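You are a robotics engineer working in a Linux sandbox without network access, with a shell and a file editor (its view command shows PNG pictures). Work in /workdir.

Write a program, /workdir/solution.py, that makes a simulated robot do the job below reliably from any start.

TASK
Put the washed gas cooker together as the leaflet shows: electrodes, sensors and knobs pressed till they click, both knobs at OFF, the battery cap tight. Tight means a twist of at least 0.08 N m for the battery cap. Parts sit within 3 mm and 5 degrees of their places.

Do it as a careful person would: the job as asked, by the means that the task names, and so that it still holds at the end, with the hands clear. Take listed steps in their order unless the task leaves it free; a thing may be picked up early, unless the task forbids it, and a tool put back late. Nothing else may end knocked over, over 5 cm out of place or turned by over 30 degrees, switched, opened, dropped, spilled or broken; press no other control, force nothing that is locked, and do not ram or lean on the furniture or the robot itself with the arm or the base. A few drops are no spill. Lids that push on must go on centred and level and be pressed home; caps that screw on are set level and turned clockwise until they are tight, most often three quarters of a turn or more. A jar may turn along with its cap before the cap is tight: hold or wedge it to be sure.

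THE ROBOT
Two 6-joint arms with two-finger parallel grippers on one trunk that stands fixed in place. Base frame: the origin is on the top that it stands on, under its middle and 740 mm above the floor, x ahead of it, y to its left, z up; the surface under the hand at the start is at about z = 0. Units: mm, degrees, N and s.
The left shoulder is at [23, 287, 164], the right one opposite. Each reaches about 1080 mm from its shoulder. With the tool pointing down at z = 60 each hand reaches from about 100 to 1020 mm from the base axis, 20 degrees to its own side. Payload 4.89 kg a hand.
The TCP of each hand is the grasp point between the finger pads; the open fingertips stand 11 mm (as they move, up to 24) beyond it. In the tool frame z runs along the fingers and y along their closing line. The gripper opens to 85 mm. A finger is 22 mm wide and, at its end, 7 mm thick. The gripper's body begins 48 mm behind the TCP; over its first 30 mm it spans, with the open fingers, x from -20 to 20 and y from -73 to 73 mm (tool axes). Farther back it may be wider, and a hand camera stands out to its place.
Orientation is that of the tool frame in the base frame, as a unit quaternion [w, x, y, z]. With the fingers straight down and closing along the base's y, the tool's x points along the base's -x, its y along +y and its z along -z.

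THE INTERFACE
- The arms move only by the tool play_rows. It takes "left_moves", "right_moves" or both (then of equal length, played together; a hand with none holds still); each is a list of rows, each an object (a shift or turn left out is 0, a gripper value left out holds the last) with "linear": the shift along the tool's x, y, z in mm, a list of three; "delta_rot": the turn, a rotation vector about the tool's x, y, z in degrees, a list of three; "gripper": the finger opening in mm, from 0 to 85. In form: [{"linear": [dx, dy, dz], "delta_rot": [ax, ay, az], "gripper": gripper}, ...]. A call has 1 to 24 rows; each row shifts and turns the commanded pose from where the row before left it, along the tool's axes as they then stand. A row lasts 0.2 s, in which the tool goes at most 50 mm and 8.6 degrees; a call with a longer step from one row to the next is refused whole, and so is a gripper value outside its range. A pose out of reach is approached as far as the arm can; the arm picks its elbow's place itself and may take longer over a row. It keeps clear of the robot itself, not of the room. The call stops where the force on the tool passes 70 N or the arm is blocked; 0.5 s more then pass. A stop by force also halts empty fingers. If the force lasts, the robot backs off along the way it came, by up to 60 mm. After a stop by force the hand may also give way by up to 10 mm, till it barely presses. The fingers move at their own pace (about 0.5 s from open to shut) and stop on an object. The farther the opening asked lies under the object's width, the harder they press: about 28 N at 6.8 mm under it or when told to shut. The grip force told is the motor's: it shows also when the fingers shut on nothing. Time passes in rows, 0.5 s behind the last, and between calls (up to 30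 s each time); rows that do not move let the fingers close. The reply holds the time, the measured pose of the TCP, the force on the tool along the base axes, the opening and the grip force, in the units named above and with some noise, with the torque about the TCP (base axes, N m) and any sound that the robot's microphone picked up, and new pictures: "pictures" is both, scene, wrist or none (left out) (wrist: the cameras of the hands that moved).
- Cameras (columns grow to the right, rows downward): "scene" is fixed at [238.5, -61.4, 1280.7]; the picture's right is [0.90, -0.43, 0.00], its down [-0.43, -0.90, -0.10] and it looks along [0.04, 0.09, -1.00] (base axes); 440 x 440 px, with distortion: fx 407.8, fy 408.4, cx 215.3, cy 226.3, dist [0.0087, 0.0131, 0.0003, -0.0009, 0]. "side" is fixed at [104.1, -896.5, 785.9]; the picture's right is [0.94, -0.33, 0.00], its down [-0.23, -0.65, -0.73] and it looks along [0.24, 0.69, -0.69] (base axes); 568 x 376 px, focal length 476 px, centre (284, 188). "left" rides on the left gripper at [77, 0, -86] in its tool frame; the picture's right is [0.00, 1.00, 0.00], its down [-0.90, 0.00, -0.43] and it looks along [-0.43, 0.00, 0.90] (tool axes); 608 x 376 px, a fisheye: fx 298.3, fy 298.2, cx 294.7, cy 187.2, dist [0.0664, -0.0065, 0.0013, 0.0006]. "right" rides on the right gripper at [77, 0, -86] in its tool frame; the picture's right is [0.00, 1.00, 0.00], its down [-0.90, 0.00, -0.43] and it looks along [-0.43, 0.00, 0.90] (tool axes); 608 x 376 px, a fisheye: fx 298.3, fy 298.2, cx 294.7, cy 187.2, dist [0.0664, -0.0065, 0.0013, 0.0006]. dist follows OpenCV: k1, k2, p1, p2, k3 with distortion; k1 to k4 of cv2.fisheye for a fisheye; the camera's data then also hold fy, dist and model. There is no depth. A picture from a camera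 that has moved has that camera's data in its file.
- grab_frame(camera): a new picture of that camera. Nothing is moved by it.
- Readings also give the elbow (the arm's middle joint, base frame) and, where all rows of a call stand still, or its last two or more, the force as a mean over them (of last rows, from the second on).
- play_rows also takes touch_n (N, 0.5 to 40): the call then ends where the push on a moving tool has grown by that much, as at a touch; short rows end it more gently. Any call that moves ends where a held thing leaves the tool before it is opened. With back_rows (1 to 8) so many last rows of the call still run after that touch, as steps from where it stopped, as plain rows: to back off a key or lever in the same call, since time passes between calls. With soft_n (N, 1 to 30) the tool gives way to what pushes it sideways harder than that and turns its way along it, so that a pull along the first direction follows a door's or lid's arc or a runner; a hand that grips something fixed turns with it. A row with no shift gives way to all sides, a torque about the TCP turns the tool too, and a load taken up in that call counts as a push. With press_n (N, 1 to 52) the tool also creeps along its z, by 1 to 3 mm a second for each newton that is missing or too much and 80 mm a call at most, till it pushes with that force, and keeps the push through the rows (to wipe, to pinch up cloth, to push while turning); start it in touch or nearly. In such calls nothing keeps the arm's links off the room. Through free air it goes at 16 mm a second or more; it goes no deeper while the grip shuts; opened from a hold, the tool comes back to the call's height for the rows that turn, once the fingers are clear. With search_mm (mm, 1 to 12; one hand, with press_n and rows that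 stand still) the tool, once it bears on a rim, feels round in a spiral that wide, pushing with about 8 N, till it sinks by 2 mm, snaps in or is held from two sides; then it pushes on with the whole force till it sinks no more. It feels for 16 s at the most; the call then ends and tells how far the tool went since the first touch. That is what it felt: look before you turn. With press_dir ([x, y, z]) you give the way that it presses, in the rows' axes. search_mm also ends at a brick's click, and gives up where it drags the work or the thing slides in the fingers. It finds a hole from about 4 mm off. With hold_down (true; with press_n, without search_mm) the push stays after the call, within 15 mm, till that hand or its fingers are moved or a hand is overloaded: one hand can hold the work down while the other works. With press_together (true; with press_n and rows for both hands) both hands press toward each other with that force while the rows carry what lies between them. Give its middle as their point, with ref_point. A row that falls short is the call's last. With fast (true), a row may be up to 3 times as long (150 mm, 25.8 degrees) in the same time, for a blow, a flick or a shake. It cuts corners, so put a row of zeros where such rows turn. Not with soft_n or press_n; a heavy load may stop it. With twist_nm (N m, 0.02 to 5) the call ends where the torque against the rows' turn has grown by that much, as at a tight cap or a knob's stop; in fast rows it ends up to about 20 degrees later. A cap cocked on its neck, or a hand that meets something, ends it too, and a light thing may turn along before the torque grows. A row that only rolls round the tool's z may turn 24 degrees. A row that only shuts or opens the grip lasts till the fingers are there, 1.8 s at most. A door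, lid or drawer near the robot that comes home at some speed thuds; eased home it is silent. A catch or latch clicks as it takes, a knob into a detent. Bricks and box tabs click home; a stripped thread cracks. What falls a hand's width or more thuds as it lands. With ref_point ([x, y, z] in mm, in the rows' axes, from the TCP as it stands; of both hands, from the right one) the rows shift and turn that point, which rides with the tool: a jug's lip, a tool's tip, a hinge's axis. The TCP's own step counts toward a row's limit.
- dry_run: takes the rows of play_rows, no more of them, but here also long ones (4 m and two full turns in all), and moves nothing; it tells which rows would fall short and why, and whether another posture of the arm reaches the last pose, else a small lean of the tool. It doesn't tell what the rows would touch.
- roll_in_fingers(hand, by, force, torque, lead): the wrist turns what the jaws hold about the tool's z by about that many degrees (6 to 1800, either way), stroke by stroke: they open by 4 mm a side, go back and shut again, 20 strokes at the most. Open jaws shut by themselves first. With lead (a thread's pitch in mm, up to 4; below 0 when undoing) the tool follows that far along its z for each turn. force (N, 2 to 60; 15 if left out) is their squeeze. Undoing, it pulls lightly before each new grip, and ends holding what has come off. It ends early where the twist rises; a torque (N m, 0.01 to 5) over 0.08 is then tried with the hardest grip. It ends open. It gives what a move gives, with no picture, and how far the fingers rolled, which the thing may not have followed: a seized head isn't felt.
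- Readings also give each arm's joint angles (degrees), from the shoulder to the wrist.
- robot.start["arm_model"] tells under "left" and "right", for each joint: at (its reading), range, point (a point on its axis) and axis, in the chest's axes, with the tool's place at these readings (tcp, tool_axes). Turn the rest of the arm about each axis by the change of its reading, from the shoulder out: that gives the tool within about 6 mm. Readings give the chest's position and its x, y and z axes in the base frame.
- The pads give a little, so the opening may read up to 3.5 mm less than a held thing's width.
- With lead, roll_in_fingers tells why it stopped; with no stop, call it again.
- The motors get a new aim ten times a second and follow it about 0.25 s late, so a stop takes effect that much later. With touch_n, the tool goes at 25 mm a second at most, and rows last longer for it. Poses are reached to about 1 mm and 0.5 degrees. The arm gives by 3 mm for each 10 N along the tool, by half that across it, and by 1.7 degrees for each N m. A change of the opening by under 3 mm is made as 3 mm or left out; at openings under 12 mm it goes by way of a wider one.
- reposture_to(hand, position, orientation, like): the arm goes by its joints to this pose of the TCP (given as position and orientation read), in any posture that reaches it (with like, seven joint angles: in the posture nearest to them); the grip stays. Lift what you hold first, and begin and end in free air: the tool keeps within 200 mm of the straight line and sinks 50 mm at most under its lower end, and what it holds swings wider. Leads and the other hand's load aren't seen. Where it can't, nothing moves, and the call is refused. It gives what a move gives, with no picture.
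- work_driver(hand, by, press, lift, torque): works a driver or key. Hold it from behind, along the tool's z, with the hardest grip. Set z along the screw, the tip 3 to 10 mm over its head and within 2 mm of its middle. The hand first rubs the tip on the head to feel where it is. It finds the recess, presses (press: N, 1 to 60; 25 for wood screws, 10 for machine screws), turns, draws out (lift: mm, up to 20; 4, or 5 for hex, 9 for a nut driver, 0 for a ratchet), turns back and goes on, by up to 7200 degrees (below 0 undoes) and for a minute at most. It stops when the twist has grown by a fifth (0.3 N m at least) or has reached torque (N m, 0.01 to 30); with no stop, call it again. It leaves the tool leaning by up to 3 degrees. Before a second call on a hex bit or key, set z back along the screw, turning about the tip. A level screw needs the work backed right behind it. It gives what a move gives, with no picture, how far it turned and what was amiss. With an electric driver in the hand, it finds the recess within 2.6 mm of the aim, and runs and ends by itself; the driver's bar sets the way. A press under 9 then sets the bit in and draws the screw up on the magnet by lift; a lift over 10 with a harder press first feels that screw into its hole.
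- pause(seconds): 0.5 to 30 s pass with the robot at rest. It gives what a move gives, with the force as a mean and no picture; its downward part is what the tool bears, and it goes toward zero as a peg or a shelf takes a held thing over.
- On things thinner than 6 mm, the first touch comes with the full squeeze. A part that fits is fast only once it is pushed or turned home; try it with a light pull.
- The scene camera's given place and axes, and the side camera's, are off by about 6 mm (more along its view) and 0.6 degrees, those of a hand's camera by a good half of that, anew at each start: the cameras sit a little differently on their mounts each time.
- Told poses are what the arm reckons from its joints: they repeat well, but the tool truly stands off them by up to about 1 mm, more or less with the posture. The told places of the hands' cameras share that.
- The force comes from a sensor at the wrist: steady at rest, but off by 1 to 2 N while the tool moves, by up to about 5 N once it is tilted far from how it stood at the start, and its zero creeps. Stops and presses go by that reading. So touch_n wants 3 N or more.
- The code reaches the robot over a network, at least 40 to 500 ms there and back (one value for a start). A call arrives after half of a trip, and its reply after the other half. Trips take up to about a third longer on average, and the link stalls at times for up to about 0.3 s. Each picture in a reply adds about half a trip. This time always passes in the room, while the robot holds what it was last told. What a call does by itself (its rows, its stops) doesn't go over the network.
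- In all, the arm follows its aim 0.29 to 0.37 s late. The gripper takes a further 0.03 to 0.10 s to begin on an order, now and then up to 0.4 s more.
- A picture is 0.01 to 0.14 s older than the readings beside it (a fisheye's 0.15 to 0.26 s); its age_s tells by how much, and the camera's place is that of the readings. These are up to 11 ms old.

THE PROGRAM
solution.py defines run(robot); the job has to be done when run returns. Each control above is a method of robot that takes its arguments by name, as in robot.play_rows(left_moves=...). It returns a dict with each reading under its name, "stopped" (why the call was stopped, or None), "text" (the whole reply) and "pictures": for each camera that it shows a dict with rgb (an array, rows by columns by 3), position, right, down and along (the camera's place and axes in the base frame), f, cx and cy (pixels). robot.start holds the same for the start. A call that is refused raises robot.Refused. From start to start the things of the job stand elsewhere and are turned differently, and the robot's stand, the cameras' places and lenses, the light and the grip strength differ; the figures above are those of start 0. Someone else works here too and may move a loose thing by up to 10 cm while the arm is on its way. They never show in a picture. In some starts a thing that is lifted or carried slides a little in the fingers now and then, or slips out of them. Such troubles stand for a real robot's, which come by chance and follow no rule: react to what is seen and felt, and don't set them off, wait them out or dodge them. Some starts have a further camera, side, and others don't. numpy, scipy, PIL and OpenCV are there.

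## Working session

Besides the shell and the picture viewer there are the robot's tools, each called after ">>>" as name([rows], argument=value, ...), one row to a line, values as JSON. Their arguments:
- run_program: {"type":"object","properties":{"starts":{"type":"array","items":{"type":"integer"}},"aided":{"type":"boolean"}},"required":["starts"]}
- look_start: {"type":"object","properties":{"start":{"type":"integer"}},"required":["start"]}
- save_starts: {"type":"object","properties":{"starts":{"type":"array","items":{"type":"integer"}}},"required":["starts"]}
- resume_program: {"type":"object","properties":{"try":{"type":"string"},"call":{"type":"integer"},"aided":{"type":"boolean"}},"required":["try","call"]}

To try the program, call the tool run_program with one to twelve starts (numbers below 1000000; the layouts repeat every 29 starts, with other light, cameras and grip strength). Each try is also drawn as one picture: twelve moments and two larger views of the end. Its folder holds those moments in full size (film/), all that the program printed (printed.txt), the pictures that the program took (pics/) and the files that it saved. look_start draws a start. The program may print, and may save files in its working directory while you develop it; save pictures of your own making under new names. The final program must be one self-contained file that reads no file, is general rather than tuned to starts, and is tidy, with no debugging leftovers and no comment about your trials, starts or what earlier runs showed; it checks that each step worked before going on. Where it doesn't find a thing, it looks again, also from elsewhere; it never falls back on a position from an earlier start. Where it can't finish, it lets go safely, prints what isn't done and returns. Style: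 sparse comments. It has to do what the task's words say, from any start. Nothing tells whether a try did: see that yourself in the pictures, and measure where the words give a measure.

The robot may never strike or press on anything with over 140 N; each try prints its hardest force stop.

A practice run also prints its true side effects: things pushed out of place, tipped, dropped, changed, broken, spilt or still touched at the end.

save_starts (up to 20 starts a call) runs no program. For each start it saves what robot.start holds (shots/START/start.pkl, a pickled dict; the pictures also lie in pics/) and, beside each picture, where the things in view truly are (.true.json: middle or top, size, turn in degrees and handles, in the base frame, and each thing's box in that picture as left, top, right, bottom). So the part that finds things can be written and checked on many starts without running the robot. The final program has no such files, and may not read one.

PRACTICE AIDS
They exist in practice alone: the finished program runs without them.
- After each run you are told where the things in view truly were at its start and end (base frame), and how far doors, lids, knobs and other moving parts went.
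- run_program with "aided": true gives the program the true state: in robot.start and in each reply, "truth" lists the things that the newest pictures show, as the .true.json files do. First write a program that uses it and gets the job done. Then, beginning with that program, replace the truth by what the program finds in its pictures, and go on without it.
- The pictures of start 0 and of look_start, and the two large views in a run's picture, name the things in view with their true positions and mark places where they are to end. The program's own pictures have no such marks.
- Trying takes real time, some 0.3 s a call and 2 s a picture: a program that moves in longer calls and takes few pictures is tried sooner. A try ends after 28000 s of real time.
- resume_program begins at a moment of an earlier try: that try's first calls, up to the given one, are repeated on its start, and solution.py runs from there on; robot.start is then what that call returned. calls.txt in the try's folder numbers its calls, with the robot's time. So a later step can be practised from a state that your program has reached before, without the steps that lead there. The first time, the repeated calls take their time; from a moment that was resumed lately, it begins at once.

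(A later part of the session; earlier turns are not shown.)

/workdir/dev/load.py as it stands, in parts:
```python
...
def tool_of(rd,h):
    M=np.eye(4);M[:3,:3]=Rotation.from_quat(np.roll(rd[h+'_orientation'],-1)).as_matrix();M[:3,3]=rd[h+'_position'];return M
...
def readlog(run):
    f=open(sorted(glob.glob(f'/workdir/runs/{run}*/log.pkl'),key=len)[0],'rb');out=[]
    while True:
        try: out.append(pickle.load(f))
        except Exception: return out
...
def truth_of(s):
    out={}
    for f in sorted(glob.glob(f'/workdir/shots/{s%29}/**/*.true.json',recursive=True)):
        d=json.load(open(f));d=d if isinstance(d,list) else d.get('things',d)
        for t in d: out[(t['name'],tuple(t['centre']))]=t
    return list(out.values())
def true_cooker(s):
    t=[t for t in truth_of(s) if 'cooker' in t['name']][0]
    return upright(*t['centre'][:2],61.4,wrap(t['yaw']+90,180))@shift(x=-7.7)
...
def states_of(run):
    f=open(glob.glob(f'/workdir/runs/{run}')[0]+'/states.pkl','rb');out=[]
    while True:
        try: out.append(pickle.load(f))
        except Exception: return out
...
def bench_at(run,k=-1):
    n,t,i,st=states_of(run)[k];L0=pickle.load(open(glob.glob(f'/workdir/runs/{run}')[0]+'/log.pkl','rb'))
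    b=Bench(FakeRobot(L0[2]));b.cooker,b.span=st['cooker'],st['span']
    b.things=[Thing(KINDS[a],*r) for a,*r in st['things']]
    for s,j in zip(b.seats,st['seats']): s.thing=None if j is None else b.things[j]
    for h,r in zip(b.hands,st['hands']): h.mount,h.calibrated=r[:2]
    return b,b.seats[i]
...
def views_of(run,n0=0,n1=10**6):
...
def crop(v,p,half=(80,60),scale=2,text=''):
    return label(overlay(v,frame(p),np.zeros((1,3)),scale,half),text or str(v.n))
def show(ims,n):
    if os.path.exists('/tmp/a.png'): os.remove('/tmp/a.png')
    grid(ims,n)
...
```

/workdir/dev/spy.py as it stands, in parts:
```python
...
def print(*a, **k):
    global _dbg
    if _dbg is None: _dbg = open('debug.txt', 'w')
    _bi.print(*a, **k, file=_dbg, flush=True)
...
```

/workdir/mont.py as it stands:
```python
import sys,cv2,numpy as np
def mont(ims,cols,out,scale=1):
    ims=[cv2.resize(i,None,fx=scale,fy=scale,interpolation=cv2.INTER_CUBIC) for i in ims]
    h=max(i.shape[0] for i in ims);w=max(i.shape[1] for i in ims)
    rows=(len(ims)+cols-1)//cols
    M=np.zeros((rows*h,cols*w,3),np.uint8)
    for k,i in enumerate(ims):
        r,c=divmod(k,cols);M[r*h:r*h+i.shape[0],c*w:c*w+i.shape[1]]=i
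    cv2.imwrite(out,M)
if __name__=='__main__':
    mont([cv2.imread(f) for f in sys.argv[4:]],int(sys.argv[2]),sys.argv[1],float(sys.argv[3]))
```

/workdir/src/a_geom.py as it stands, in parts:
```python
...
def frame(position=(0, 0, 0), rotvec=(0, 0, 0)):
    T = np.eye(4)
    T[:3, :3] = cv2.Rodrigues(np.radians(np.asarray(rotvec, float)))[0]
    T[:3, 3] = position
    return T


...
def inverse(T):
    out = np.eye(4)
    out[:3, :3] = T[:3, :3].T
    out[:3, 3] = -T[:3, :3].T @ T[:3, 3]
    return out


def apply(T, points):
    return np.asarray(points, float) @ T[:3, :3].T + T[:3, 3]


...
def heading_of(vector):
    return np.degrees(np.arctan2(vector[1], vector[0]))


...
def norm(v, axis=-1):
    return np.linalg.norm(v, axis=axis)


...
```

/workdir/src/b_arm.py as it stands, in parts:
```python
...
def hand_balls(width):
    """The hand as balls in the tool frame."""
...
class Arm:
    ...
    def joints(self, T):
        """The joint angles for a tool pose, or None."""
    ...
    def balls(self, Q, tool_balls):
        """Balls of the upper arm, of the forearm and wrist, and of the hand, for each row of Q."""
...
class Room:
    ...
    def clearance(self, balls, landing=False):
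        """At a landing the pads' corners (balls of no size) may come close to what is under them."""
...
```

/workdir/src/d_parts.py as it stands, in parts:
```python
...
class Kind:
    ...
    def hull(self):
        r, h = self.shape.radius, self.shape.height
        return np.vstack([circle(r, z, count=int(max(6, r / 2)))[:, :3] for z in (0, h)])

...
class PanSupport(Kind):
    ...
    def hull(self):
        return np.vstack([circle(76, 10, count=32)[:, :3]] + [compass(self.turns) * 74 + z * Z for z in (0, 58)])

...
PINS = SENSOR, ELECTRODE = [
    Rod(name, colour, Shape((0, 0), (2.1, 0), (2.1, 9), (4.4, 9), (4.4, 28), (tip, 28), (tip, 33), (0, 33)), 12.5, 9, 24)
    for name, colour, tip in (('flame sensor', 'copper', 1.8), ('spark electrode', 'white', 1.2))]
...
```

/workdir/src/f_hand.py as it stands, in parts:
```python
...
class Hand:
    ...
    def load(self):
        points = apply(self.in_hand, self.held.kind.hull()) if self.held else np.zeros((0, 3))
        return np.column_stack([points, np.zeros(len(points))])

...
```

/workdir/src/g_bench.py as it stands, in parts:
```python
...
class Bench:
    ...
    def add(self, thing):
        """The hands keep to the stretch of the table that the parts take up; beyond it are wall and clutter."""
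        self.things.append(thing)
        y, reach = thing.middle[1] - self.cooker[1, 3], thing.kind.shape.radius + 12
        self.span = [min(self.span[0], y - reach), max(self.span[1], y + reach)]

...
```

View /tmp/a.png

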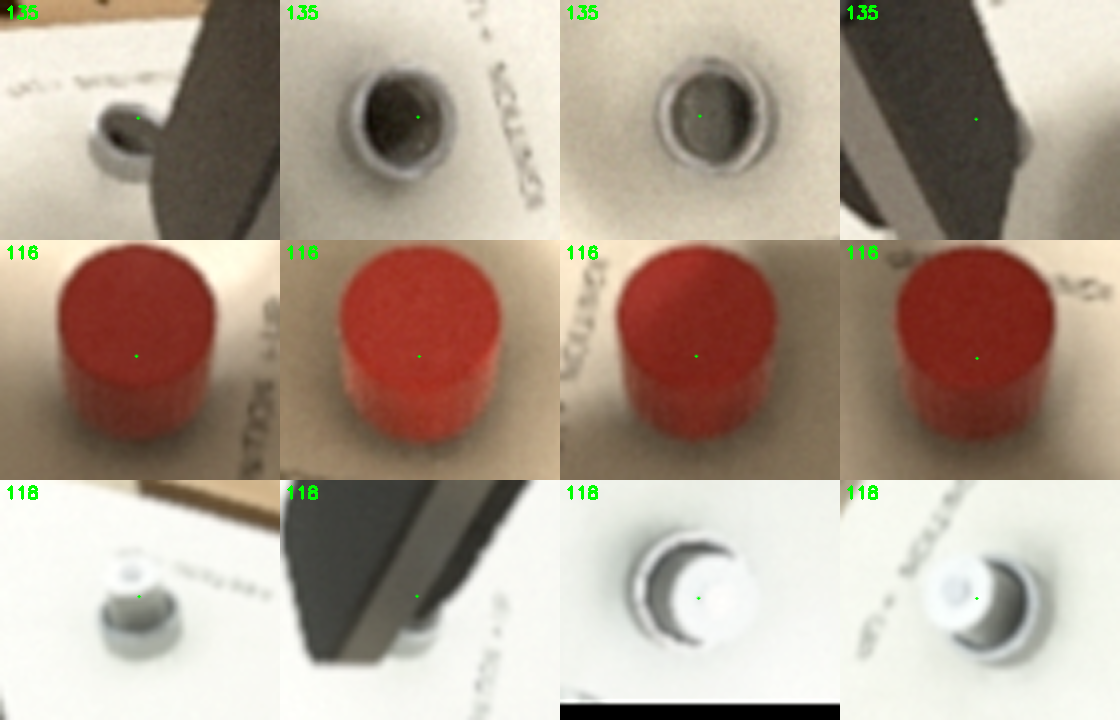

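```bash
cd /workdir && cat > dev/t72.py <<'E'
import sys; sys.path.insert(0,'/workdir/dev')
import glob,pickle,os
for d in sorted(glob.glob('/workdir/runs/02[2-5]_*')):
    if not os.path.exists(d+'/log.pkl'): continue
    f=open(d+'/log.pkl','rb');L=[]
    while True:
        try: e=pickle.load(f)
        except Exception: break
        e[2].pop('pictures',None);L.append(e)
    out=[]
    for n,(name,kw,r,tag) in enumerate(L):
        s='left' if 'left_moves' in kw or kw.get('hand')=='left' else 'right'
        if 'left the tool' in str(r.get('stopped')): out.append(f"#{n} {tag.split()[0]} w {L[n-1][2].get(s+'_width')}>{r[s+'_width']}>{L[n+1][2].get(s+'_width')}")
        h=r.get('heard')
        if h and h not in('snap','thud'): out.append(f'#{n} {tag.split()[0]} HEARD {h}')
    print(os.path.basename(d),'; '.join(out))
E
python3 dev/t72.py; grep -n -B25 -A25 "#229" runs/025_start139/debug.txt | cut -c1-260
```

```text
022_start29 
022_start30 
022_start31 
022_start32 
022_start33 
022_start35 
022_start36 
022_start37 
022_start38 
022_start42 
022_start44 
022_start45 
023_start58 #41 0 w 32.8>0.0>0.0; #131 3 w 31.5>0.0>0.0
023_start59 #180 8 HEARD pop; #203 10 w 58.9>0.0>0.0
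023_start61 #202 11 w 45.0>0.0>0.0
023_start62 
023_start63 
023_start64 #230 12 w 6.0>0.0>0.0
023_start65 
023_start66 #195 8 w 58.1>0.0>0.0; #218 9 w 44.4>0.0>0.0
023_start67 #185 5 w 4.4>0.0>0.0; #217 7 w 44.0>0.0>0.0; #302 13 w 6.0>0.0>0.0; #397 19 w 0.0>0.0>0.0
023_start68 
023_start71 
023_start73 
024_start101 
024_start102 #133 5 w 0.0>0.0>85.1
024_start103 #86 1 HEARD pop; #210 7 w 44.1>0.0>0.0
024_start106 
024_start109 #63 1 w 32.5>0.0>0.0; #208 8 w 58.4>0.0>0.0; #285 13 w 5.9>0.0>0.0
024_start115 #121 5 w 6.1>0.0>0.0; #224 11 w 44.5>0.0>0.0
024_start93 
024_start94 #235 11 w 44.4>0.0>0.0
024_start96 #297 18 w 39.2>0.0>0.0
024_start97 
024_start98 
024_start99 
025_start116 
025_start117 #42 0 w 8.8>0.0>0.0; #54 0 w 8.8>0.0>0.0; #223 4 w 6.1>0.0>0.0; #246 4 w 12.4>0.0>0.0
025_start118 #334 16 w 13.5>0.0>0.0; #346 16 w 12.9>0.0>0.0; #378 16 w 13.5>0.0>0.0; #379 16 w 0.0>0.0>85.2
025_start120 
025_start122 #382 16 w 12.4>0.0>0.0
025_start133 
025_start135 #304 8 w 57.4>0.0>0.0; #304 8 HEARD pop; #305 8 w 0.0>0.0>0.0; #407 10 w 58.3>25.7>0.0
025_start137 
025_start139 #229 5 HEARD pop; #230 5 HEARD pop; #231 5 w 5.5>0.0>0.0
025_start141 
025_start143 #234 5 HEARD pop; #235 5 HEARD pop; #237 5 w 6.8>0.0>0.0; #391 7 w 43.6>0.0>0.0
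025_start144 #143 4 w 4.4>0.0>0.0; #155 4 HEARD pop
195-  hang [-0.1 -0.6  0.9 -2.1 -0.4  0.4] 0.69 6.1
196-  cooker [ 1.1 -0.1 -0.2] [0.   0.01 0.4 ] 0.66 0.34
197-   #209 play_rows {'touch_n': 4} stopped in row 13 (left hand): the force on the tool changed by as much as was asked; the commanded pose now l 
198-  down [ 0.3  0.4 -1.2] [3.3 0.4 0.9] 6.1 False
199-  pressed [ 0.5  0.3 -1. ] [2.4 1.4 5.8] 6.1 False
200-  cooker [ 0.8 -0.1 -0.1] [0.01 0.   0.37] 0.58 0.44
201-  seated [ 0.5 -1.8  2.4] [ 0.  0. -0.] 0.57 0.62
202-== 5 small spill ring 0 # 212 726.0
203-  plan direct left [ 360. -298.    7.] tilt 0 0 5 85 [123. 123.   9.] 18.2 [479. -90.  61.] 0
204-  look [ 360.2 -297.9   -0. ] [0.2 0. ] 0.75  False
205-  at [ 0.  -0.2 -0.2] [-0.4  0.3 -0.1]
206-  shut [-0.1 -0.5 -1.7] [-1.1  0.3  3.4] 11.2
207-  lifted [-0.1  0.6 -0.8] 5.5 86
208-  INJECT row 8 of 13
209-small spill ring: the left arm was stopped on its way
210-== 5 small spill ring 1 # 219 742.1
211-  LOST at [ 466. -124.  172.]
212-  hunt examine small spill ring [ 466. -124.  172.] 4 # 224 cpu 128
213-  fallen? [ 467. -117.   76.] tilt 0 0.61 [  0.67   2.4    0.74  -1.09 -13.07   0.     0.  ]
214-  fallen? [ 467. -117.   76.] tilt 0 0.6 [  0.67   2.4    0.75  -1.07 -13.06   0.     0.  ]
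215-  fallen? [ 467. -117.   76.] tilt 0 0.6 [  0.67   2.4    0.74  -0.4  -13.06   0.     0.  ]
216-  plan direct left [ 467. -117.   76.] tilt 0 0 5 85 [ 76. 159.  11.] 15.0 [479. -90.  61.] 0
217-  look [ 467.3 -117.1   68.9] [0.4 0. ] 0.61  False
218-  at [-0.1 -0.4 -0.4] [1.1 0.1 0.2]
219-  shut [-0.2 -0.1 -1.3] [-0.1 -0.1  3.3] 10.8
220:   #229 play_rows {'touch_n': 10} stopped in row 5 (left hand): the force on the tool changed by as much as was asked; the commanded pose now li {'heard': 'pop'}
221-  lifted [-1.2 -3.1  1.7] 6.5 12
222-   #230 play_rows {'pictures': 'wrist'} None {'heard': 'pop'}
223-  hang [ 0.1 -0.   4.5  4.6 -0.6 -1.1] 0.3 5.5
224-  cooker [-0.1  0.  -0.4] [0.01 0.01 0.09] 0.14 0.32
225-   #231 play_rows {} stopped in row 9 (left hand): the held thing left the tool; the commanded pose is now the measured one 
226-  down [ 0.4 -0.4 -3.7] [2.7 0.8 2.6] 0.0 False
227-small spill ring: it slipped out of the fingers
228-== 5 small spill ring 2 # 236 820.3
229-  LOST at [479. -90.  65.]
230-  hunt examine small spill ring [479. -90.  65.] 4 # 241 cpu 160
231-  fallen? [ 527. -131.   73.] tilt 5 0.65 [ 0.68  2.3   0.89 -3.22  2.11  0.    0.  ]
232-  fallen? [ 527. -131.   73.] tilt 5 0.65 [ 0.68  2.3   0.89 -3.19  2.11  0.    0.  ]
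233-  fallen? [ 527. -131.   73.] tilt 5 0.65 [ 0.68  2.31  0.88 -3.26  2.16  0.    0.  ]
234-  plan direct left [ 527. -131.   73.] tilt 5 0 5 85 [ -44. -171.  -12.] 15.7 [479. -90.  61.] 0
235-  look [ 526.3 -130.    65.8] [0.7 0. ] 0.67  False
236-  at [ 0.  -0.4 -0.2] [ 0.4  0.  -0.7]
237-  shut [ 0.  -0.4 -2.2] [ 1.8 -1.7  3. ] 11.6
238-  lifted [ 1.5 -0.1 -2. ] 6.1 82
239-  hang [ 0.2 -0.5  1.1 -2.6  3.  -1. ] 0.66 6.1
240-  cooker [-0.2  0.  -0.2] [0.   0.   0.01] 0.14 0.32
241-calibrated left [449.1  24.   61.4] [ 2.67  2.81 -4.41  0.47 -0.01 -0.08] 0.64 0.48
242-   #254 play_rows {'touch_n': 4} stopped in row 13 (left hand): the force on the tool changed by as much as was asked; the commanded pose now l 
243-  down [ 0.6 -0.7  1. ] [2.7 0.3 0. ] 6.1 False
244-  pressed [ 0.5 -0.3 -0.9] [ 2.2 -0.8  4.7] 6.1 False
245-  cooker [-0.3 -0.6 -0.1] [-0.    0.01  0.08] 0.64 0.42
```

```bash
cd /workdir && for p in "023_start59 180" "024_start103 86" "025_start135 304" "025_start143 234" "025_start144 155"; do set -- $p; echo "--- $1"; grep -B7 -A9 "#$2 " runs/$1/debug.txt | sed 's/stopped in row/@/; s/the commanded pose.*{/{/' | cut -c1-170; done; grep -o "[^.]*pop[^.]*\." runs/025_start139/calls.txt | head -3; python3 - <<'E'
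import pickle
f=open('/workdir/runs/025_start139/log.pkl','rb')
for n in range(231):
    e=pickle.load(f)
    if n in(229,230): print([l for l in e[2]['text'].split('\n') if 'pop' in l])
E
```

```text
--- 023_start59
  seated [-0.3  0.4  0.3] [-0.  0. -0.] 0.62 0.66
== 8 large flame ring 0 # 173 558.1
  plan direct left [530. 528.   6.] tilt 0 5.5 58 55 [-98. 128.  19.] 16.6 [464. 115.  82.] 0
  look [530.6 528.3   0. ] [0.6 0. ] 0.64  False
  at [-0.5  0.3  0.4] [0.3 0.5 1.3]
  shut [-0.4  0.4  0.2] [0.4 0.5 1.4] 57.6
  lifted [0.4 1.1 0. ] 57.6 50
   #180 play_rows {} None {'heard': 'pop'}
  in hand [-0.2  0.4  0. ] 0.43 slid [-0.2  1.  -5.3] 0.49 57.6
  cooker [ 0.9 -0.4  0.3] [-0.01  0.02  0.06] 0.65 0.38
   #183 play_rows {'touch_n': 4} @ 6 (left hand): the force on the tool changed by as much as was asked; the commanded pose now li 
  down [-0.5  0.   6. ] [ 0.2 -0.4 -1.5] 57.6 False
  pressed [ 0.1 -0.4  2.9] [-2.2  0.   4. ] 57.6 False
  cooker [ 0.9 -0.3  0.2] [-0.02  0.    0.03] 0.66 0.44
  seated [-0.2 -0.3  1.6] [ 0. -0. -0.] 0.69 0.72
== 9 small flame ring 0 # 186 592.4
  plan direct left [ 257. -495.    6.] tilt 0 8.0 44 55 [  38. -144.   11.] 22.1 [480. -90.  82.] 0
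--- 024_start103
  on top [0.  0.1 0.9] [-0.2  0.5  0.6]
  pushed [0.2 0.2 0.6] [-8.8 -3.  31.4] False
  pushed [0.3 0.3 0.5] [-9.5 -5.2 44.8] False
  plan direct right [ 515. -123.   84.] tilt 0 0.0 9 55 [-26. 178.   0.] 7.8 [ 515. -123.   68.] 0
  look [ 514.9 -123.2   68. ] [0.7 0. ] 0.68  False
  at [-0.2  0.5  0.2] [ 0.1 -0.1  0. ]
  shut [-0.2 -0.   0.3] [ 0.6 -2.7  0.8] 9.0
   #86 play_rows {'touch_n': 10} @ 3 (right hand): the force on the tool changed by as much as was asked; {'heard': 'pop'}
  lifted [-1.3  0.   3.9] 9.0 1
  lifted [-0.1  0.4 -0.3] 9.0 48
  in hand [-0.2  0.4  0.3] 0.68 slid [-0.3  0.5 -0.8] 0.62 9.0
  cooker [-1.1 -0.4 -0. ] [ 0.04 -0.02 -0.1 ] 0.69 0.69
   #93 play_rows {'touch_n': 4} @ 6 (right hand): the force on the tool changed by as much as was asked; the commanded pose now l 
  down [0.4 0.2 6.5] [ 0.6  0.4 -0.2] 9.0 False
   #94 play_rows {'press_n': 24, 'press_dir': [-0.0019811451018688806, -0.00027816077692906503, 0.9999979988433315], 'search_mm': 4} @ 8 (right hand): it sank and bears a
  pressed [ 1.5  0.2 -2.1] [ 0.6 -0.1  1.2] 9.0 True
  cooker [-1.  -0.5  0.1] [ 0.04 -0.02 -0.12] 0.67 0.76
--- 025_start135
  down [-0.2 -0.1  6.3] [-1.3  1.2  1.2] 57.4 False
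  pressed [-0.2 -0.2  6.3] [-2.8  1.6  7.2] 57.4 False
  in hand [-1.2 -1.1 -0.2] 0.46 slid [-0.1 -0.8 -4.4] 0.6 57.4
   #301 play_rows {'press_n': 9, 'press_dir': [-0.5343465757524496, -0.0009128791025757805, 0.8452649901855486], 'search_mm': 3} @ 8 (left hand): it sank and bears again,
  searched [-2.7 -1.3  5.7] [-0.3  1.2  0.6] 57.4 False
  in hand [-0.3  1.1 -0.2] 0.47 slid [ 1.1  0.4 -4.5] 0.52 57.4
  cooker [-0.1  0.6 -0.1] [0.02 0.04 0.51] 0.61 0.49
   #304 play_rows {} @ 3 (left hand): the held thing left the tool; {'heard': 'pop'}
   #305 play_rows {} @ 1 (left hand): the held thing left the tool; the commanded pose is now the measured one 
   #306 play_rows {'touch_n': 4} @ 3 (left hand): the force on the tool changed by as much as was asked; the commanded pose now li 
  down [-0.3 -0.3 11. ] [-1.2  0.9  1. ] 0.0 False
large flame ring: it slipped out of the fingers
== 8 large flame ring 1 # 306 1172.7
  LOST at [473. 101.  99.]
  hunt examine large flame ring [473. 101.  99.] 4 # 312 cpu 289
  fallen? [463. 125.  85.] tilt 30 0.46 [  0.72   1.87   0.54  -4.97 -19.75   0.     0.  ]
  fallen? [463. 125.  85.] tilt 30 0.46 [  0.72   1.87   0.54  -4.96 -19.75   0.     0.  ]
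--- 025_start143
  fallen? [467.  82.  77.] tilt 0 0.64 [  0.68   2.4    0.83   0.46 -12.89   0.     0.  ]
  fallen? [467.  82.  77.] tilt 0 0.63 [  0.67   2.4    0.84   0.5  -12.89   0.     0.  ]
  fallen? [467.  82.  77.] tilt 0 0.63 [  0.67   2.4    0.83   0.   -10.31   0.     0.  ]
  plan direct left [467.  82.  77.] tilt 0 0 5 85 [ 50. 170.  12.] 13.9 [479. 109.  61.] 0
  look [466.6  82.5  69.5] [0.2 0. ] 0.54  False
  at [ 0.5 -0.2  0.3] [-0.5 -0.3  1.4]
  shut [ 0.5 -0.2 -0.7] [-1.8 -0.2  4. ] 10.8
   #234 play_rows {'touch_n': 10} @ 5 (left hand): the force on the tool changed by as much as was asked; {'heard': 'pop'}
  lifted [-3.9 -2.8  1.1] 6.5 10
   #235 play_rows {'pictures': 'wrist'} None {'heard': 'pop'}
  hang [ 0.1 -0.1  0.2 -5.6  0.9 -0.6] 0.27 6.8
  cooker [-0.4 -0.   0.1] [-0.   -0.01  0.01] 0.24 0.39
   #237 play_rows {'pictures': 'wrist'} @ 11 (left hand): the held thing left the tool; the commanded pose is now the measured one 
   #243 play_rows {'touch_n': 4} @ 13 (left hand): the force on the tool changed by as much as was asked; the commanded pose now l 
  down [ 0.3  0.1 -2.4] [-1.1  0.   1.2] 0.0 False
small spill ring: it slipped out of the fingers
== 5 small spill ring 2 # 243 858.6
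--- 025_start144
  plan shift right [547. -15.  73.] tilt 8 0 5 85 [ -32. -170.  -11.] 35.2 [370. 240.   0.] 0
  look [546.3 -14.6  65.8] [0.2 0. ] 0.65  False
  at [-0.4  0.2 -0.3] [-0.3  0.2  0.2]
  shut [-0.5  0.1 -2. ] [ 0.4 -0.3  3.4] 10.8
   #154 play_rows {'touch_n': 10} @ 9 (right hand): the force on the tool changed by as much as was asked; the commanded pose now l 
  lifted [-0.6  2.3  1.4] 6.0 35
  INJECT row 8 of 17
   #155 play_rows {} None {'heard': 'pop'}
large spill ring: the right arm was stopped on its way
== 4 large spill ring 2 # 156 579.7
  LOST at [454. 140. 124.]
  hunt examine large spill ring [454. 140. 124.] 4 # 161 cpu 96
  fallen? [561. 191.  14.] tilt 8 0.51 [  0.57   2.29   0.71   0.01 -34.14   0.     0.  ]
  fallen? [561. 191.  14.] tilt 8 0.51 [  0.57   2.29   0.71   0.02 -34.13   0.     0.  ]
  fallen? [561. 191.  14.] tilt 8 0.51 [  0.57   2.29   0.72   0.03 -34.13   0.     0.  ]
  hunt verify large spill ring [561. 191.  14.] 8 # 167 cpu 130
  fallen? [561. 190.  14.] tilt 8 0.51 [  0.59   4.69   0.62  -0.05 -34.13   0.     0.  ]
['heard: pop']
['heard: pop']
```

```bash
cd /workdir && ls runs/023_start59 runs/025_start143; cat runs/023_start59/printed.txt | head; tail -5 runs/023_start59/debug.txt; python3 - <<'E'
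import pickle
f=open('/workdir/runs/023_start59/log.pkl','rb')
for n in range(183):
    e=pickle.load(f)
    if n in(178,179,180,181): print(n,e[0],{k:(v if 'moves' not in k else len(v)) for k,v in e[1].items()},e[2]['text'][:900],'\n')
E
```

```text
runs/023_start59:
calls.txt
debug.txt
film
film.png
hunts.pkl
log.pkl
pics
printed.txt
solution.py
states.pkl

runs/025_start143:
calls.txt
debug.txt
film
film.png
hunts.pkl
log.pkl
pics
printed.txt
solution.py
states.pkl
seated 20 retries 7 drops 1 0 skipped []
   #349 roll_in_fingers {'hand': 'right', 'force': 15, 'by': 720, 'torque': 0.18, 'lead': 1.5} the twist at the wrist rose to the torque asked for {'fingers rolled': 1.0, 'strokes': 2}
  rolled 102.7 1.0 the twist at the wrist rose to the torque asked for
  cooker [-0.1 -0.   0.1] [ 0.03  0.   -0.03] 0.75 0.15
  seated [-0.  -0.1  0.5] [ 0. -0. -0.] 0.91 0.91
END 352 1189.3 2208 87
178 play_rows {'left_moves': 1} time_s: 573.1
left_position: [530.2, 528.2, 23.7]
left_orientation: [0.149, -0.599, 0.778, 0.117]
left_contact_force: [0.4, 0.5, 1.4]
left_mean force: [0.28, 0.56, 1.41]
left_moment: [-0.1, 0.05, 0.02]
left_width: 57.6
left_grasp_force: 26.8
left_joint angles: [-20.0, 18.7, 0.0, 131.7, 163.2, 107.9, 53.0]
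left_elbow: [190.1, 460.0, 566.9]
right_position: [254.9, -352.0, 646.3]
right_orientation: [0.0, 0.19, 0.982, -0.001]
right_contact_force: [0.0, -1.0, 0.0]
right_mean force: [0.03, -0.99, -0.09]
right_moment: [0.14, 0.01, 0.01]
right_width: 71.3
right_grasp_force: 0.1
right_joint angles: [-21.1, -21.5, 0.0, 54.4, 32.9, 90.1, 0.7]
right_elbow: [-83.0, -356.9, 559.0]
left joints allow a turn about the tool's z of: [220.0, -120.0]
chest position: [-0.0, -0.1, 164.0]
chest axes: [[1.0, 0.0, 0.0], [0.0, 1.0, 0.0], [0.0, 0.0, 1.0]] 

179 play_rows {'left_moves': 10, 'touch_n': 10} time_s: 576.0
left_position: [530.0, 528.7, 73.7]
left_orientation: [0.149, -0.599, 0.778, 0.117]
left_contact_force: [0.4, 1.1, 0.0]
left_moment: [-0.2, 0.05, 0.01]
left_width: 57.6
left_grasp_force: 26.8
left_joint angles: [-20.1, 11.3, 0.0, 129.7, 153.9, 107.9, 52.9]
left_elbow: [140.9, 442.1, 581.0]
right_position: [255.0, -352.0, 646.3]
right_orientation: [0.0, 0.19, 0.982, -0.001]
right_contact_force: [0.1, -1.1, -0.3]
right_moment: [0.17, 0.02, 0.0]
right_width: 71.3
right_grasp_force: 0.0
right_joint angles: [-21.1, -21.5, 0.0, 54.4, 32.9, 90.1, 0.7]
right_elbow: [-83.0, -356.9, 559.0]
left joints allow a turn about the tool's z of: [220.0, -120.0]
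chest position: [-0.0, -0.1, 164.0]
chest axes: [[1.0, 0.0, 0.0], [0.0, 1.0, 0.0], [0.0, 0.0, 1.0]] 

180 play_rows {'left_moves': 24} time_s: 581.7
left_position: [465.4, 115.7, 134.3]
left_orientation: [0.155, 0.565, 0.802, -0.113]
left_contact_force: [0.4, -0.7, -1.6]
left_moment: [0.06, 0.04, 0.03]
left_width: 57.6
left_grasp_force: 26.2
left_joint angles: [12.2, 1.9, 0.0, 127.8, 141.6, 71.2, -56.3]
left_elbow: [72.0, 409.9, 589.0]
right_position: [255.0, -352.0, 646.3]
right_orientation: [0.0, 0.19, 0.982, -0.001]
right_contact_force: [0.0, -1.0, -0.2]
right_moment: [0.14, -0.02, 0.0]
right_width: 71.3
right_grasp_force: 0.1
right_joint angles: [-21.1, -21.5, 0.0, 54.4, 32.9, 90.1, 0.7]
right_elbow: [-83.0, -356.9, 559.0]
left joints allow a turn about the tool's z of: [110.0, -230.0]
chest position: [-0.0, -0.1, 164.0]
chest axes: [[1.0, 0.0, 0.0], [0.0, 1.0, 0.0], [0.0, 0.0, 1.0]]
heard: pop 

181 play_rows {'left_moves': 1, 'pictures': 'wrist'} time_s: 582.8
left_position: [465.4, 115.7, 134.3]
left_orientation: [0.155, 0.565, 0.802, -0.113]
left_contact_force: [0.2, -0.7, -1.8]
left_mean force: [0.2, -0.79, -1.74]
left_moment: [0.06, 0.02, 0.03]
left_width: 57.6
left_grasp_force: 26.2
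left_joint angles: [12.2, 1.9, 0.0, 127.8, 141.6, 71.3, -56.2]
left_elbow: [72.0, 409.9, 589.0]
right_position: [255.0, -352.0, 646.2]
right_orientation: [0.0, 0.19, 0.982, -0.001]
right_contact_force: [-0.1, -0.8, -0.2]
right_mean force: [0.03, -0.92, -0.19]
right_moment: [0.13, -0.02, 0.0]
right_width: 71.3
right_grasp_force: 0.1
right_joint angles: [-21.1, -21.5, 0.0, 54.4, 32.9, 90.1, 0.7]
right_elbow: [-83.0, -356.9, 559.0]
left joints allow a turn about the tool's z of: [110.0, -230.0]
chest position: [-0.0, -0.1, 164.0]
chest axes: [[1.0, 0.0, 0.0], [0.0, 1.0, 0.0], [0.0, 0.0, 1.0]] 
```

```bash
cd /workdir && cat > dev/t73.py <<'E'
import sys; sys.path.insert(0,'/workdir/dev')
from load import *
run='023_start59'
V=views_of(run,150,215);b,_=bench_at(run,10)
print([(v.n,v.tag) for v in V])
ims=[]
for v in V:
    if min(norm(v.eye[:2]-b.cooker[:2,3]),999)<260: ims.append(crop(v,apply(b.cooker,(40,0,12)),(200,120),1.5))
show(ims[:8],2)
E
python3 dev/t73.py; grep -E "^==|: " runs/023_start59/debug.txt | grep -v play_rows | cut -c1-100 | head -50
```

```text
[(150, '6 large burner head'), (156, '6 large burner head'), (161, '6 large burner head'), (163, '7 small burner head'), (168, '7 small burner head'), (173, '7 small burner head'), (175, '8 large flame ring'), (181, '8 large flame ring'), (186, '8 large flame ring'), (187, '9 small flame ring'), (192, '9 small flame ring'), (197, '9 small flame ring'), (198, '10 large burner cap'), (203, '10 large burner cap'), (205, '10 large burner cap'), (207, '10 large burner cap'), (210, '10 large burner cap'), (211, '10 large burner cap'), (212, '10 large burner cap'), (213, '10 large burner cap'), (215, '10 large burner cap')]
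== 0 flame sensor 0 # 32 142.8
== 1 flame sensor 0 # 50 215.5
== 1 flame sensor 1 # 61 246.0
== 2 spark electrode 0 # 75 286.8
== 2 spark electrode 1 # 87 325.6
== 3 spark electrode 0 # 100 360.6
== 3 spark electrode 1 # 112 389.9
== 4 large spill ring 0 # 126 425.4
== 5 small spill ring 0 # 137 454.8
== 6 large burner head 0 # 148 483.4
== 7 small burner head 0 # 161 522.8
== 8 large flame ring 0 # 173 558.1
== 9 small flame ring 0 # 186 592.4
== 10 large burner cap 0 # 197 619.9
large burner cap: the left arm was stopped on its way
== 10 large burner cap 1 # 203 634.6
== 11 small burner cap 0 # 225 712.2
== 12 pan support 0 # 237 745.3
== 13 pan support 0 # 248 771.8
== 14 knob bezel 0 # 260 803.7
== 15 knob bezel 0 # 271 829.9
== 16 battery 0 # 283 863.6
== 17 gas knob 0 # 309 972.1
== 17 gas knob 1 # 310 987.1
== 18 gas knob 0 # 322 1014.1
== 18 gas knob 1 # 324 1023.8
== 19 battery cap 0 # 336 1053.0
== 19 battery cap 1 # 337 1057.0
   #347 roll_in_fingers {'hand': 'right', 'force': 15, 'by': 720, 'torque': 0.18, 'lead': 1.5} None 
   #348 roll_in_fingers {'hand': 'right', 'force': 15, 'by': 720, 'torque': 0.18, 'lead': 1.5} the t
   #349 roll_in_fingers {'hand': 'right', 'force': 15, 'by': 720, 'torque': 0.18, 'lead': 1.5} the t
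```

View /workdir/runs/023_start59/film.png

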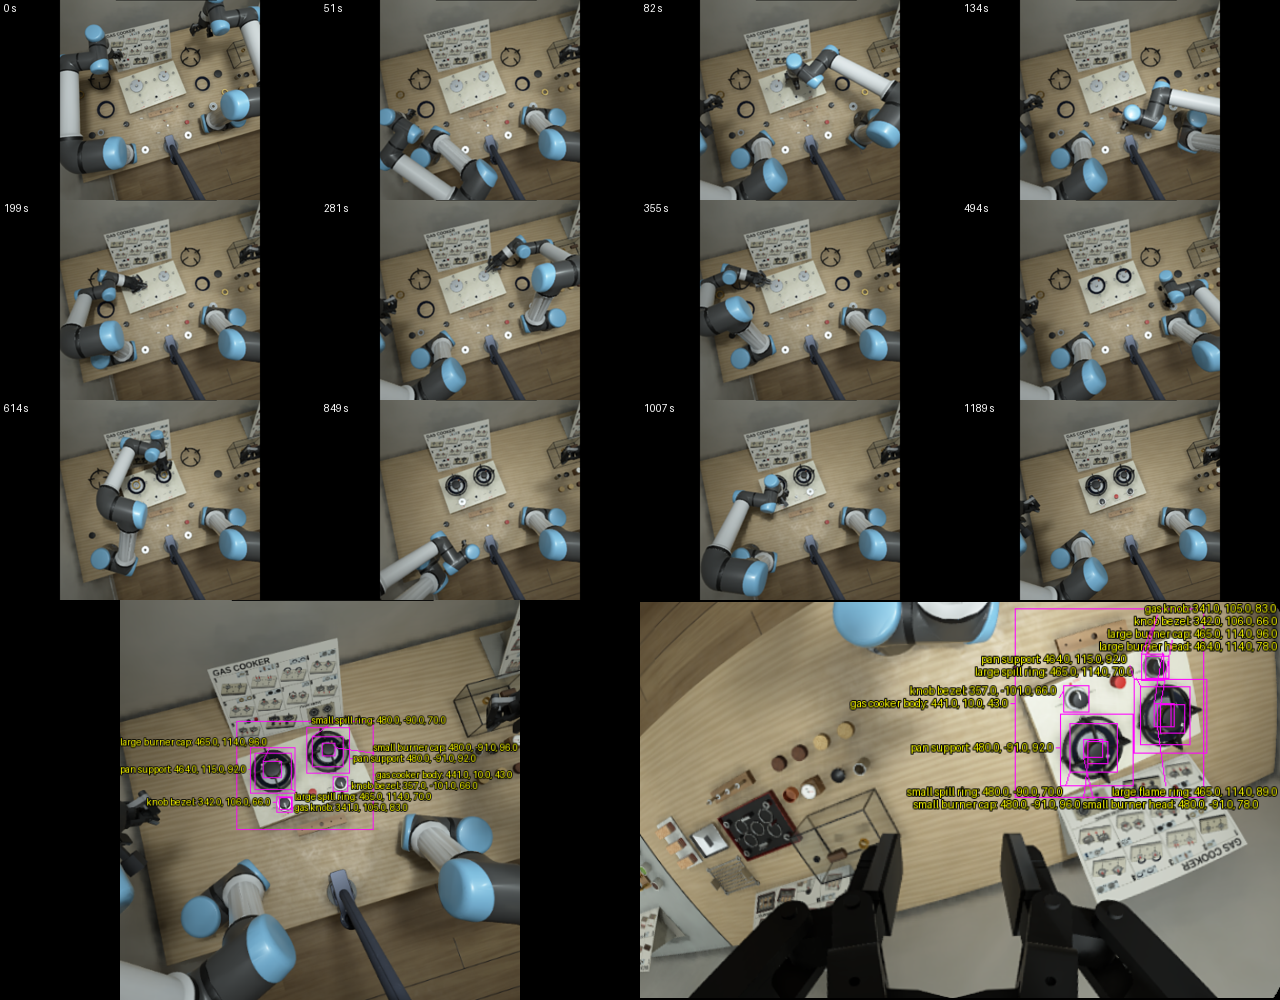

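View /tmp/a.png

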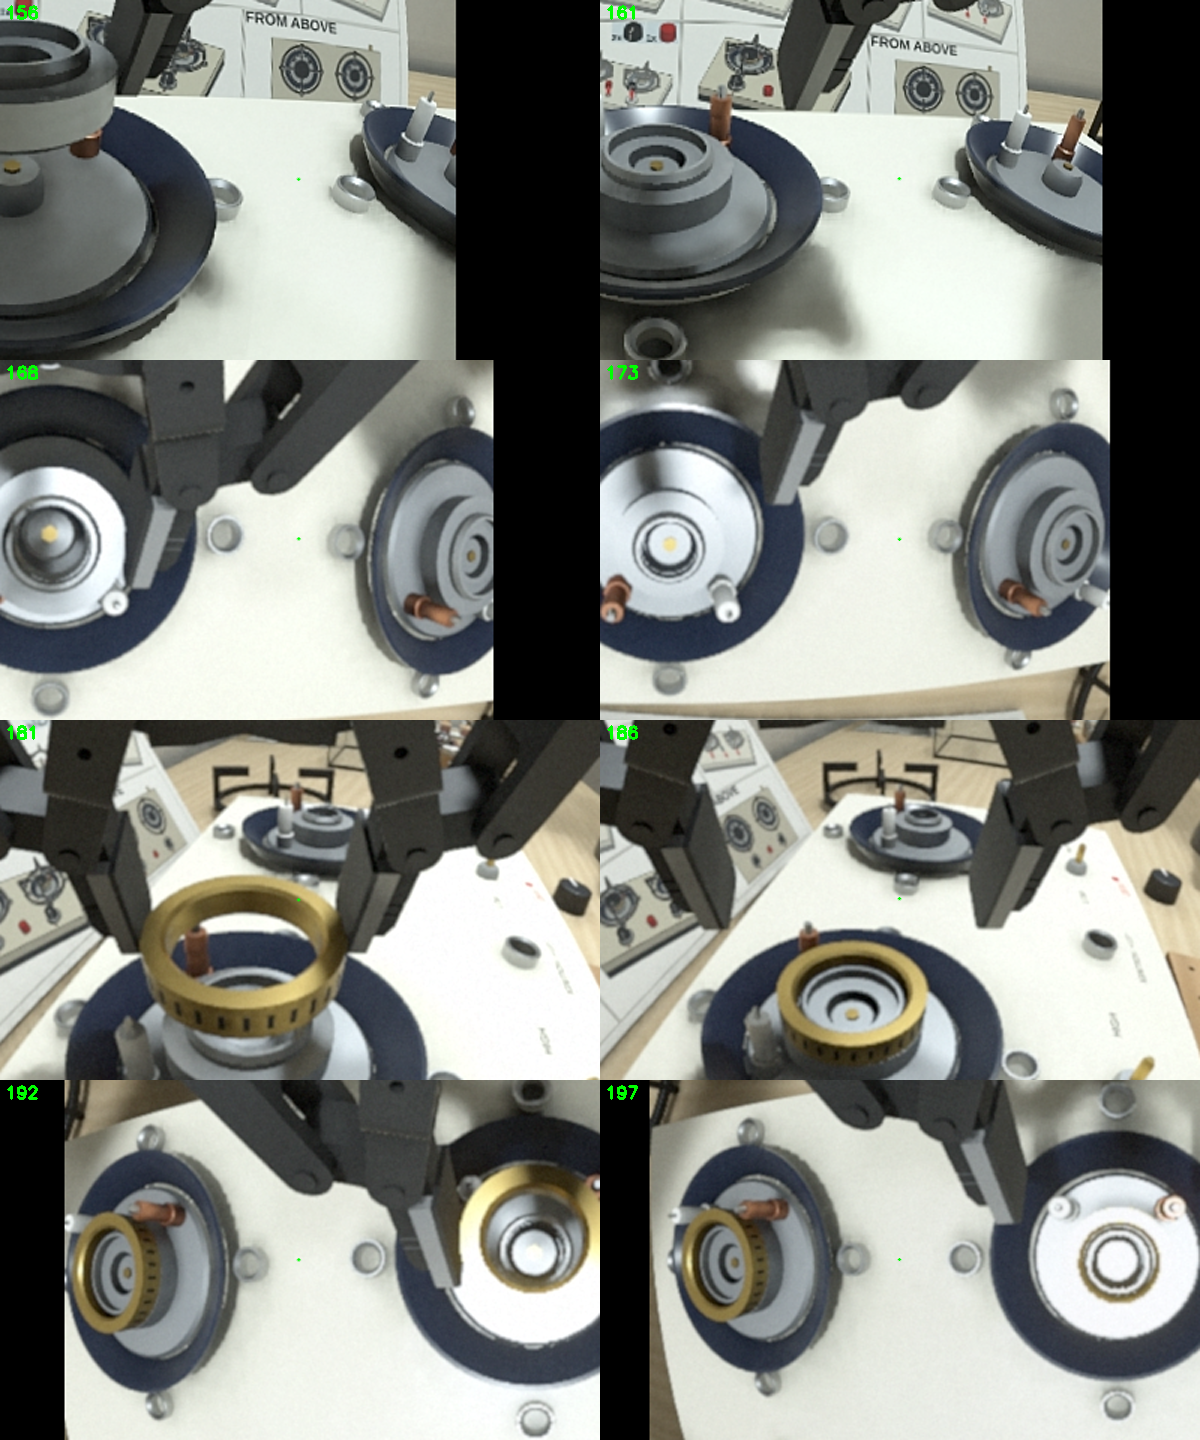

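```bash
cd /workdir && cat > dev/t74.py <<'E'
import sys; sys.path.insert(0,'/workdir/dev')
from load import *
np.set_printoptions(suppress=True,precision=1,linewidth=200)
run='023_start59';L=readlog(run)
k=[i for i,s in enumerate(states_of(run)) if s[0]==173][0];b,seat=bench_at(run,k)
h=b.hands[0];T=tool_of(L[179][2],'left');thing=[t for t in b.things if t.kind is seat.kind][0]
inh=inverse(tool_of(L[178][2],'left'))@thing.pose
room=b.room(h,thing,True)
for r in L[180][1]['left_moves']:
    T=T@frame(r['linear'],r['delta_rot']);q=h.arm.joints(T)
    near,far,hb=h.arm.balls(q,hand_balls(57.6));ld=apply(T@inh,thing.kind.hull())
    print(T[:3,3],q,'links',room.clearance(np.concatenate([far],1)),'hand',room.clearance(hb),'load',room.clearance(np.column_stack([ld,0*ld[:,0]])[None]))
print(b.cooker[:3,3],[ (t.kind.name,t.middle) for t in b.things if t.kind in PINS])
E
python3 dev/t74.py; grep -n "heard" runs/023_start59/debug.txt | cut -c1-40,150-260; sed -n 1,200p runs/023_start59/debug.txt | grep -A22 "== 2 spark electrode 1"| cut -c1-150
```

```text
[530.8 529.5  91.5] [-20.2   9.1 128.5 150.2 107.9  53. ] links [52.9] hand [69.6] load [67.8]
[531.  526.  119.8] [-19.9   5.5 126.8 145.  107.6  52.1] links [54.6] hand [81.5] load [83.3]
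[535.6 506.  118.4] [-18.3   5.3 126.9 144.8 105.8  46.8] links [63.4] hand [95.9] load [93.7]
[539.5 485.7 117.2] [-16.8   5.2 126.9 144.6 104.   41.5] links [72.3] hand [94.5] load [91.8]
[542.6 465.2 116.3] [-15.2   5.  127.  144.5 102.3  36.1] links [81.3] hand [93.4] load [90.2]
[544.8 444.6 115.5] [-13.6   4.8 127.  144.3 100.5  30.8] links [90.2] hand [92.7] load [49.7]
[546.3 423.8 115. ] [-12.    4.6 127.  144.1  98.7  25.5] links [99.2] hand [92.4] load [41.7]
[546.9 402.9 114.8] [-10.4   4.4 127.1 143.9  96.9  20.2] links [108.2] hand [82.9] load [38.2]
[546.6 382.  114.7] [ -8.9   4.2 127.1 143.8  95.1  14.8] links [117.2] hand [74.4] load [29.]
[545.6 361.  114.9] [ -7.3   4.  127.2 143.6  93.3   9.5] links [126.2] hand [76.1] load [28.]
[543.3 336.5 115.4] [ -5.4   3.8 127.3 143.4  91.3   3.3] links [136.7] hand [70.] load [29.7]
[540.4 315.7 116. ] [ -3.8   3.6 127.3 143.2  89.5  -2. ] links [145.6] hand [61.9] load [37.9]
[536.7 294.9 116.9] [ -2.3   3.4 127.3 143.   87.7  -7.3] links [154.6] hand [47.7] load [39.1]
[532.2 274.2 118. ] [ -0.7   3.2 127.4 142.8  85.9 -12.7] links [162.1] hand [38.9] load [37.]
[526.8 253.8 119.4] [  0.9   3.1 127.4 142.7  84.1 -18. ] links [166.8] hand [37.8] load [31.6]
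[520.6 233.5 121. ] [  2.5   2.9 127.5 142.5  82.3 -23.3] links [168.] hand [39.4] load [32.1]
[513.6 213.6 122.8] [  4.1   2.7 127.5 142.3  80.5 -28.6] links [167.5] hand [30.] load [29.8]
[505.8 193.9 124.8] [  5.6   2.5 127.6 142.1  78.8 -34. ] links [167.9] hand [15.3] load [20.8]
[497.2 174.5 127. ] [  7.2   2.3 127.6 141.9  77.  -39.3] links [169.2] hand [12.1] load [2.7]
[487.9 155.5 129.5] [  8.8   2.1 127.7 141.8  75.2 -44.6] links [170.5] hand [21.7] load [15.3]
[477.8 136.9 132.2] [ 10.4   1.9 127.7 141.6  73.4 -49.9] links [171.9] hand [16.6] load [15.8]
[468.8 121.7 134.6] [ 11.7   1.8 127.8 141.4  71.9 -54.4] links [173.2] hand [14.7] load [10.5]
[465.1 115.8 135.6] [ 12.2   1.7 127.8 141.4  71.3 -56.1] links [173.7] hand [19.6] load [13.4]
[465.1 115.8 135.6] [ 12.2   1.7 127.8 141.4  71.3 -56.1] links [173.7] hand [19.6] load [13.4]
[432.1   9.2  61.5] [('flame sensor', array([ 503.9, -110.8,   84.5])), ('flame sensor', array([493.2,  90. ,  84.5])), ('spark electrode', array([489. , 144.3,  84.5])), ('spark electrode', array([500.4, -66.5,  84.5]))]
36:   #48 play_rows {'press_n': 24, 'pre
60:   #73 play_rows {'press_n': 24, 'pre
84:   #98 play_rows {'press_n': 24, 'pre
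108:   #124 play_rows {'press_n': 24, 'p
170:   #180 play_rows {} None {'heard': 
323:   #319 play_rows {'press_n': 24, 'p
344:   #333 play_rows {'press_n': 24, 'p
== 2 spark electrode 1 # 87 325.6
  plan direct left [170. 129.   4.] tilt 90 1.7 9 55 [-113.  113.   25.] 11.8 [489. 144.  68.] 0
  look [170.2 145.3   4.4] [0.5 0.9] 0.4 [0.85 0.32] False
   #92 play_rows {'touch_n': 3} stopped in row 14 (left hand): the force on the tool changed by as much as was asked; the commanded pose now l 
  at [-0.1 -0.1  0.3] [0.5 0.3 1.5]
  shut [-0.1 -0.1  0.2] [0.4 0.6 1.1] 8.8
  lifted [0.4 1.2 0.8] 8.8 50
  in hand [-0.1  0.4 -0. ] 0.65 slid [ 0.   0.3 -3.5] 0.55 8.8
  cooker [-0.  -0.6  0.4] [-0.02  0.03  0.06] 0.74 0.73
   #97 play_rows {'touch_n': 4} stopped in row 8 (left hand): the force on the tool changed by as much as was asked; the commanded pose now li 
  down [ 0.1 -0.4  2.4] [-0.1 -0.1 -1.7] 8.8 False
   #98 play_rows {'press_n': 24, 'press_dir': [-0.907972759056133, 0.0006864269575674875, 0.41902863581147476]} None {'heard': 'snap'}
  pressed [-0.2 -0.4 -3.6] [-3.1 -0.4 19.2] 8.8 True
  cooker [ 0.1 -0.5  0.5] [-0.02  0.02  0.05] 0.71 0.9
  seated [-0.6  0.   0.2] [ 0. -0.  0.] 0.59 0.54
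== 3 spark electrode 0 # 100 360.6
  plan shift left [241. 144.   4.] tilt 90 5.0 33 55 [ 14. 179.  -0.] 30.8 [142.  55.   4.] 90
  look [237.4 127.3   4.4] [1.1 3. ] 0.52 [0.7  0.49] False
   #104 play_rows {'touch_n': 3} stopped in row 15 (left hand): the force on the tool changed by as much as was asked; the commanded pose now l 
  at [-0.5  0.4  1. ] [0.3 0.1 1.1]
  shut [-0.5  0.2 -0. ] [0.1 0.3 0.7] 32.8
  lifted [0.  0.2 0. ] 32.8 50
   #110 play_rows {'touch_n': 3} stopped in row 12 (left hand): the force on the tool changed by as much as was asked; the commanded pose now l 
```

```bash
cd /workdir && cat dev/t68.py; cat > dev/t75.py <<'E'
import sys; sys.path.insert(0,'/workdir/dev')
from load import *
names=set()
for s in range(29):
    for t in truth_of(s):
        names.add(t['name'])
print(names)
for s in range(29):
    C=true_cooker(s)
    l=[t for t in truth_of(s) if 'leaf' in t['name'] or 'sheet' in t['name'] or 'stand' in t['name']]
    print(s,C[:2,3].round(),round(heading_of(C[:3,0]),1),[{k:v for k,v in t.items() if k!='box'} for t in l][:1])
E
python3 dev/t75.py
```

```text
import sys; sys.path.insert(0,'/workdir/dev')
from load import *
ims=[]
for run,kn,p in (('025_start120','large burner head',(615,-117,26)),('025_start135','small burner head',(612,125,19)),('025_start141','knob bezel',(595,62,15))):
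    H=[h for h in hunts_of(run) if h[2]==kn];n0,n1=H[-1][0]-60,H[-1][0]
    b=bench_of(run,H[-1][5]);V=views_of(run,n0,n1);p=np.array(p,float)
    print(run,b.on_plate(p),[(h[0],h[1],h[3].round()) for h in H])
    V=[v for v in V if v.shows(p[None])[0] and norm(v.eye-p)<350]
    V=sorted(V,key=lambda v:-b.on_plate(v.eye)[0]+.5*abs(v.eye[1]-p[1]))[:4]
    ims+=[crop(v,p,(75,60),2) for v in V]+[np.zeros((240,300,3),np.uint8)]*(4-len(V))
show(ims,4)
{'large burner head', 'ignition battery', 'large burner cap', 'small spill ring', 'small burner head', 'small burner cap', 'large flame ring', 'pan support', 'gas cooker body', 'copper flame sensor', 'small flame ring', 'knob bezel', 'white spark electrode', 'large spill ring'}
0 [447.  11.] -1.0 []
1 [433.   9.] 4.0 []
2 [449. 194.] 2.0 []
3 [432.   4.] 2.0 []
4 [437.   8.] 1.0 []
5 [441.  53.] -1.0 []
6 [ 438. -100.] 0.0 []
7 [441.   5.] 0.0 []
8 [436.  64.] 1.0 []
9 [438. 500.] 0.0 []
10 [ 448. -105.] -2.0 []
11 [445. 195.] 1.0 []
12 [438.   0.] 0.0 []
13 [448. 186.] -1.0 []
14 [454.  11.] -1.0 []
15 [ 438. -100.] 0.0 []
16 [452.   1.] 1.0 []
17 [438. 200.] 0.0 []
18 [453. 219.] 1.0 []
19 [436.  -3.] 1.0 []
20 [447. 204.] 0.0 []
21 [438. 100.] 0.0 []
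22 [ 452. -117.] 0.0 []
23 [445.  14.] -2.0 []
24 [447.  24.] -3.0 []
25 [441. -45.] 1.0 []
26 [440. 124.] 0.0 []
27 [441. 213.] -1.0 []
28 [440. -81.] -2.0 []
```

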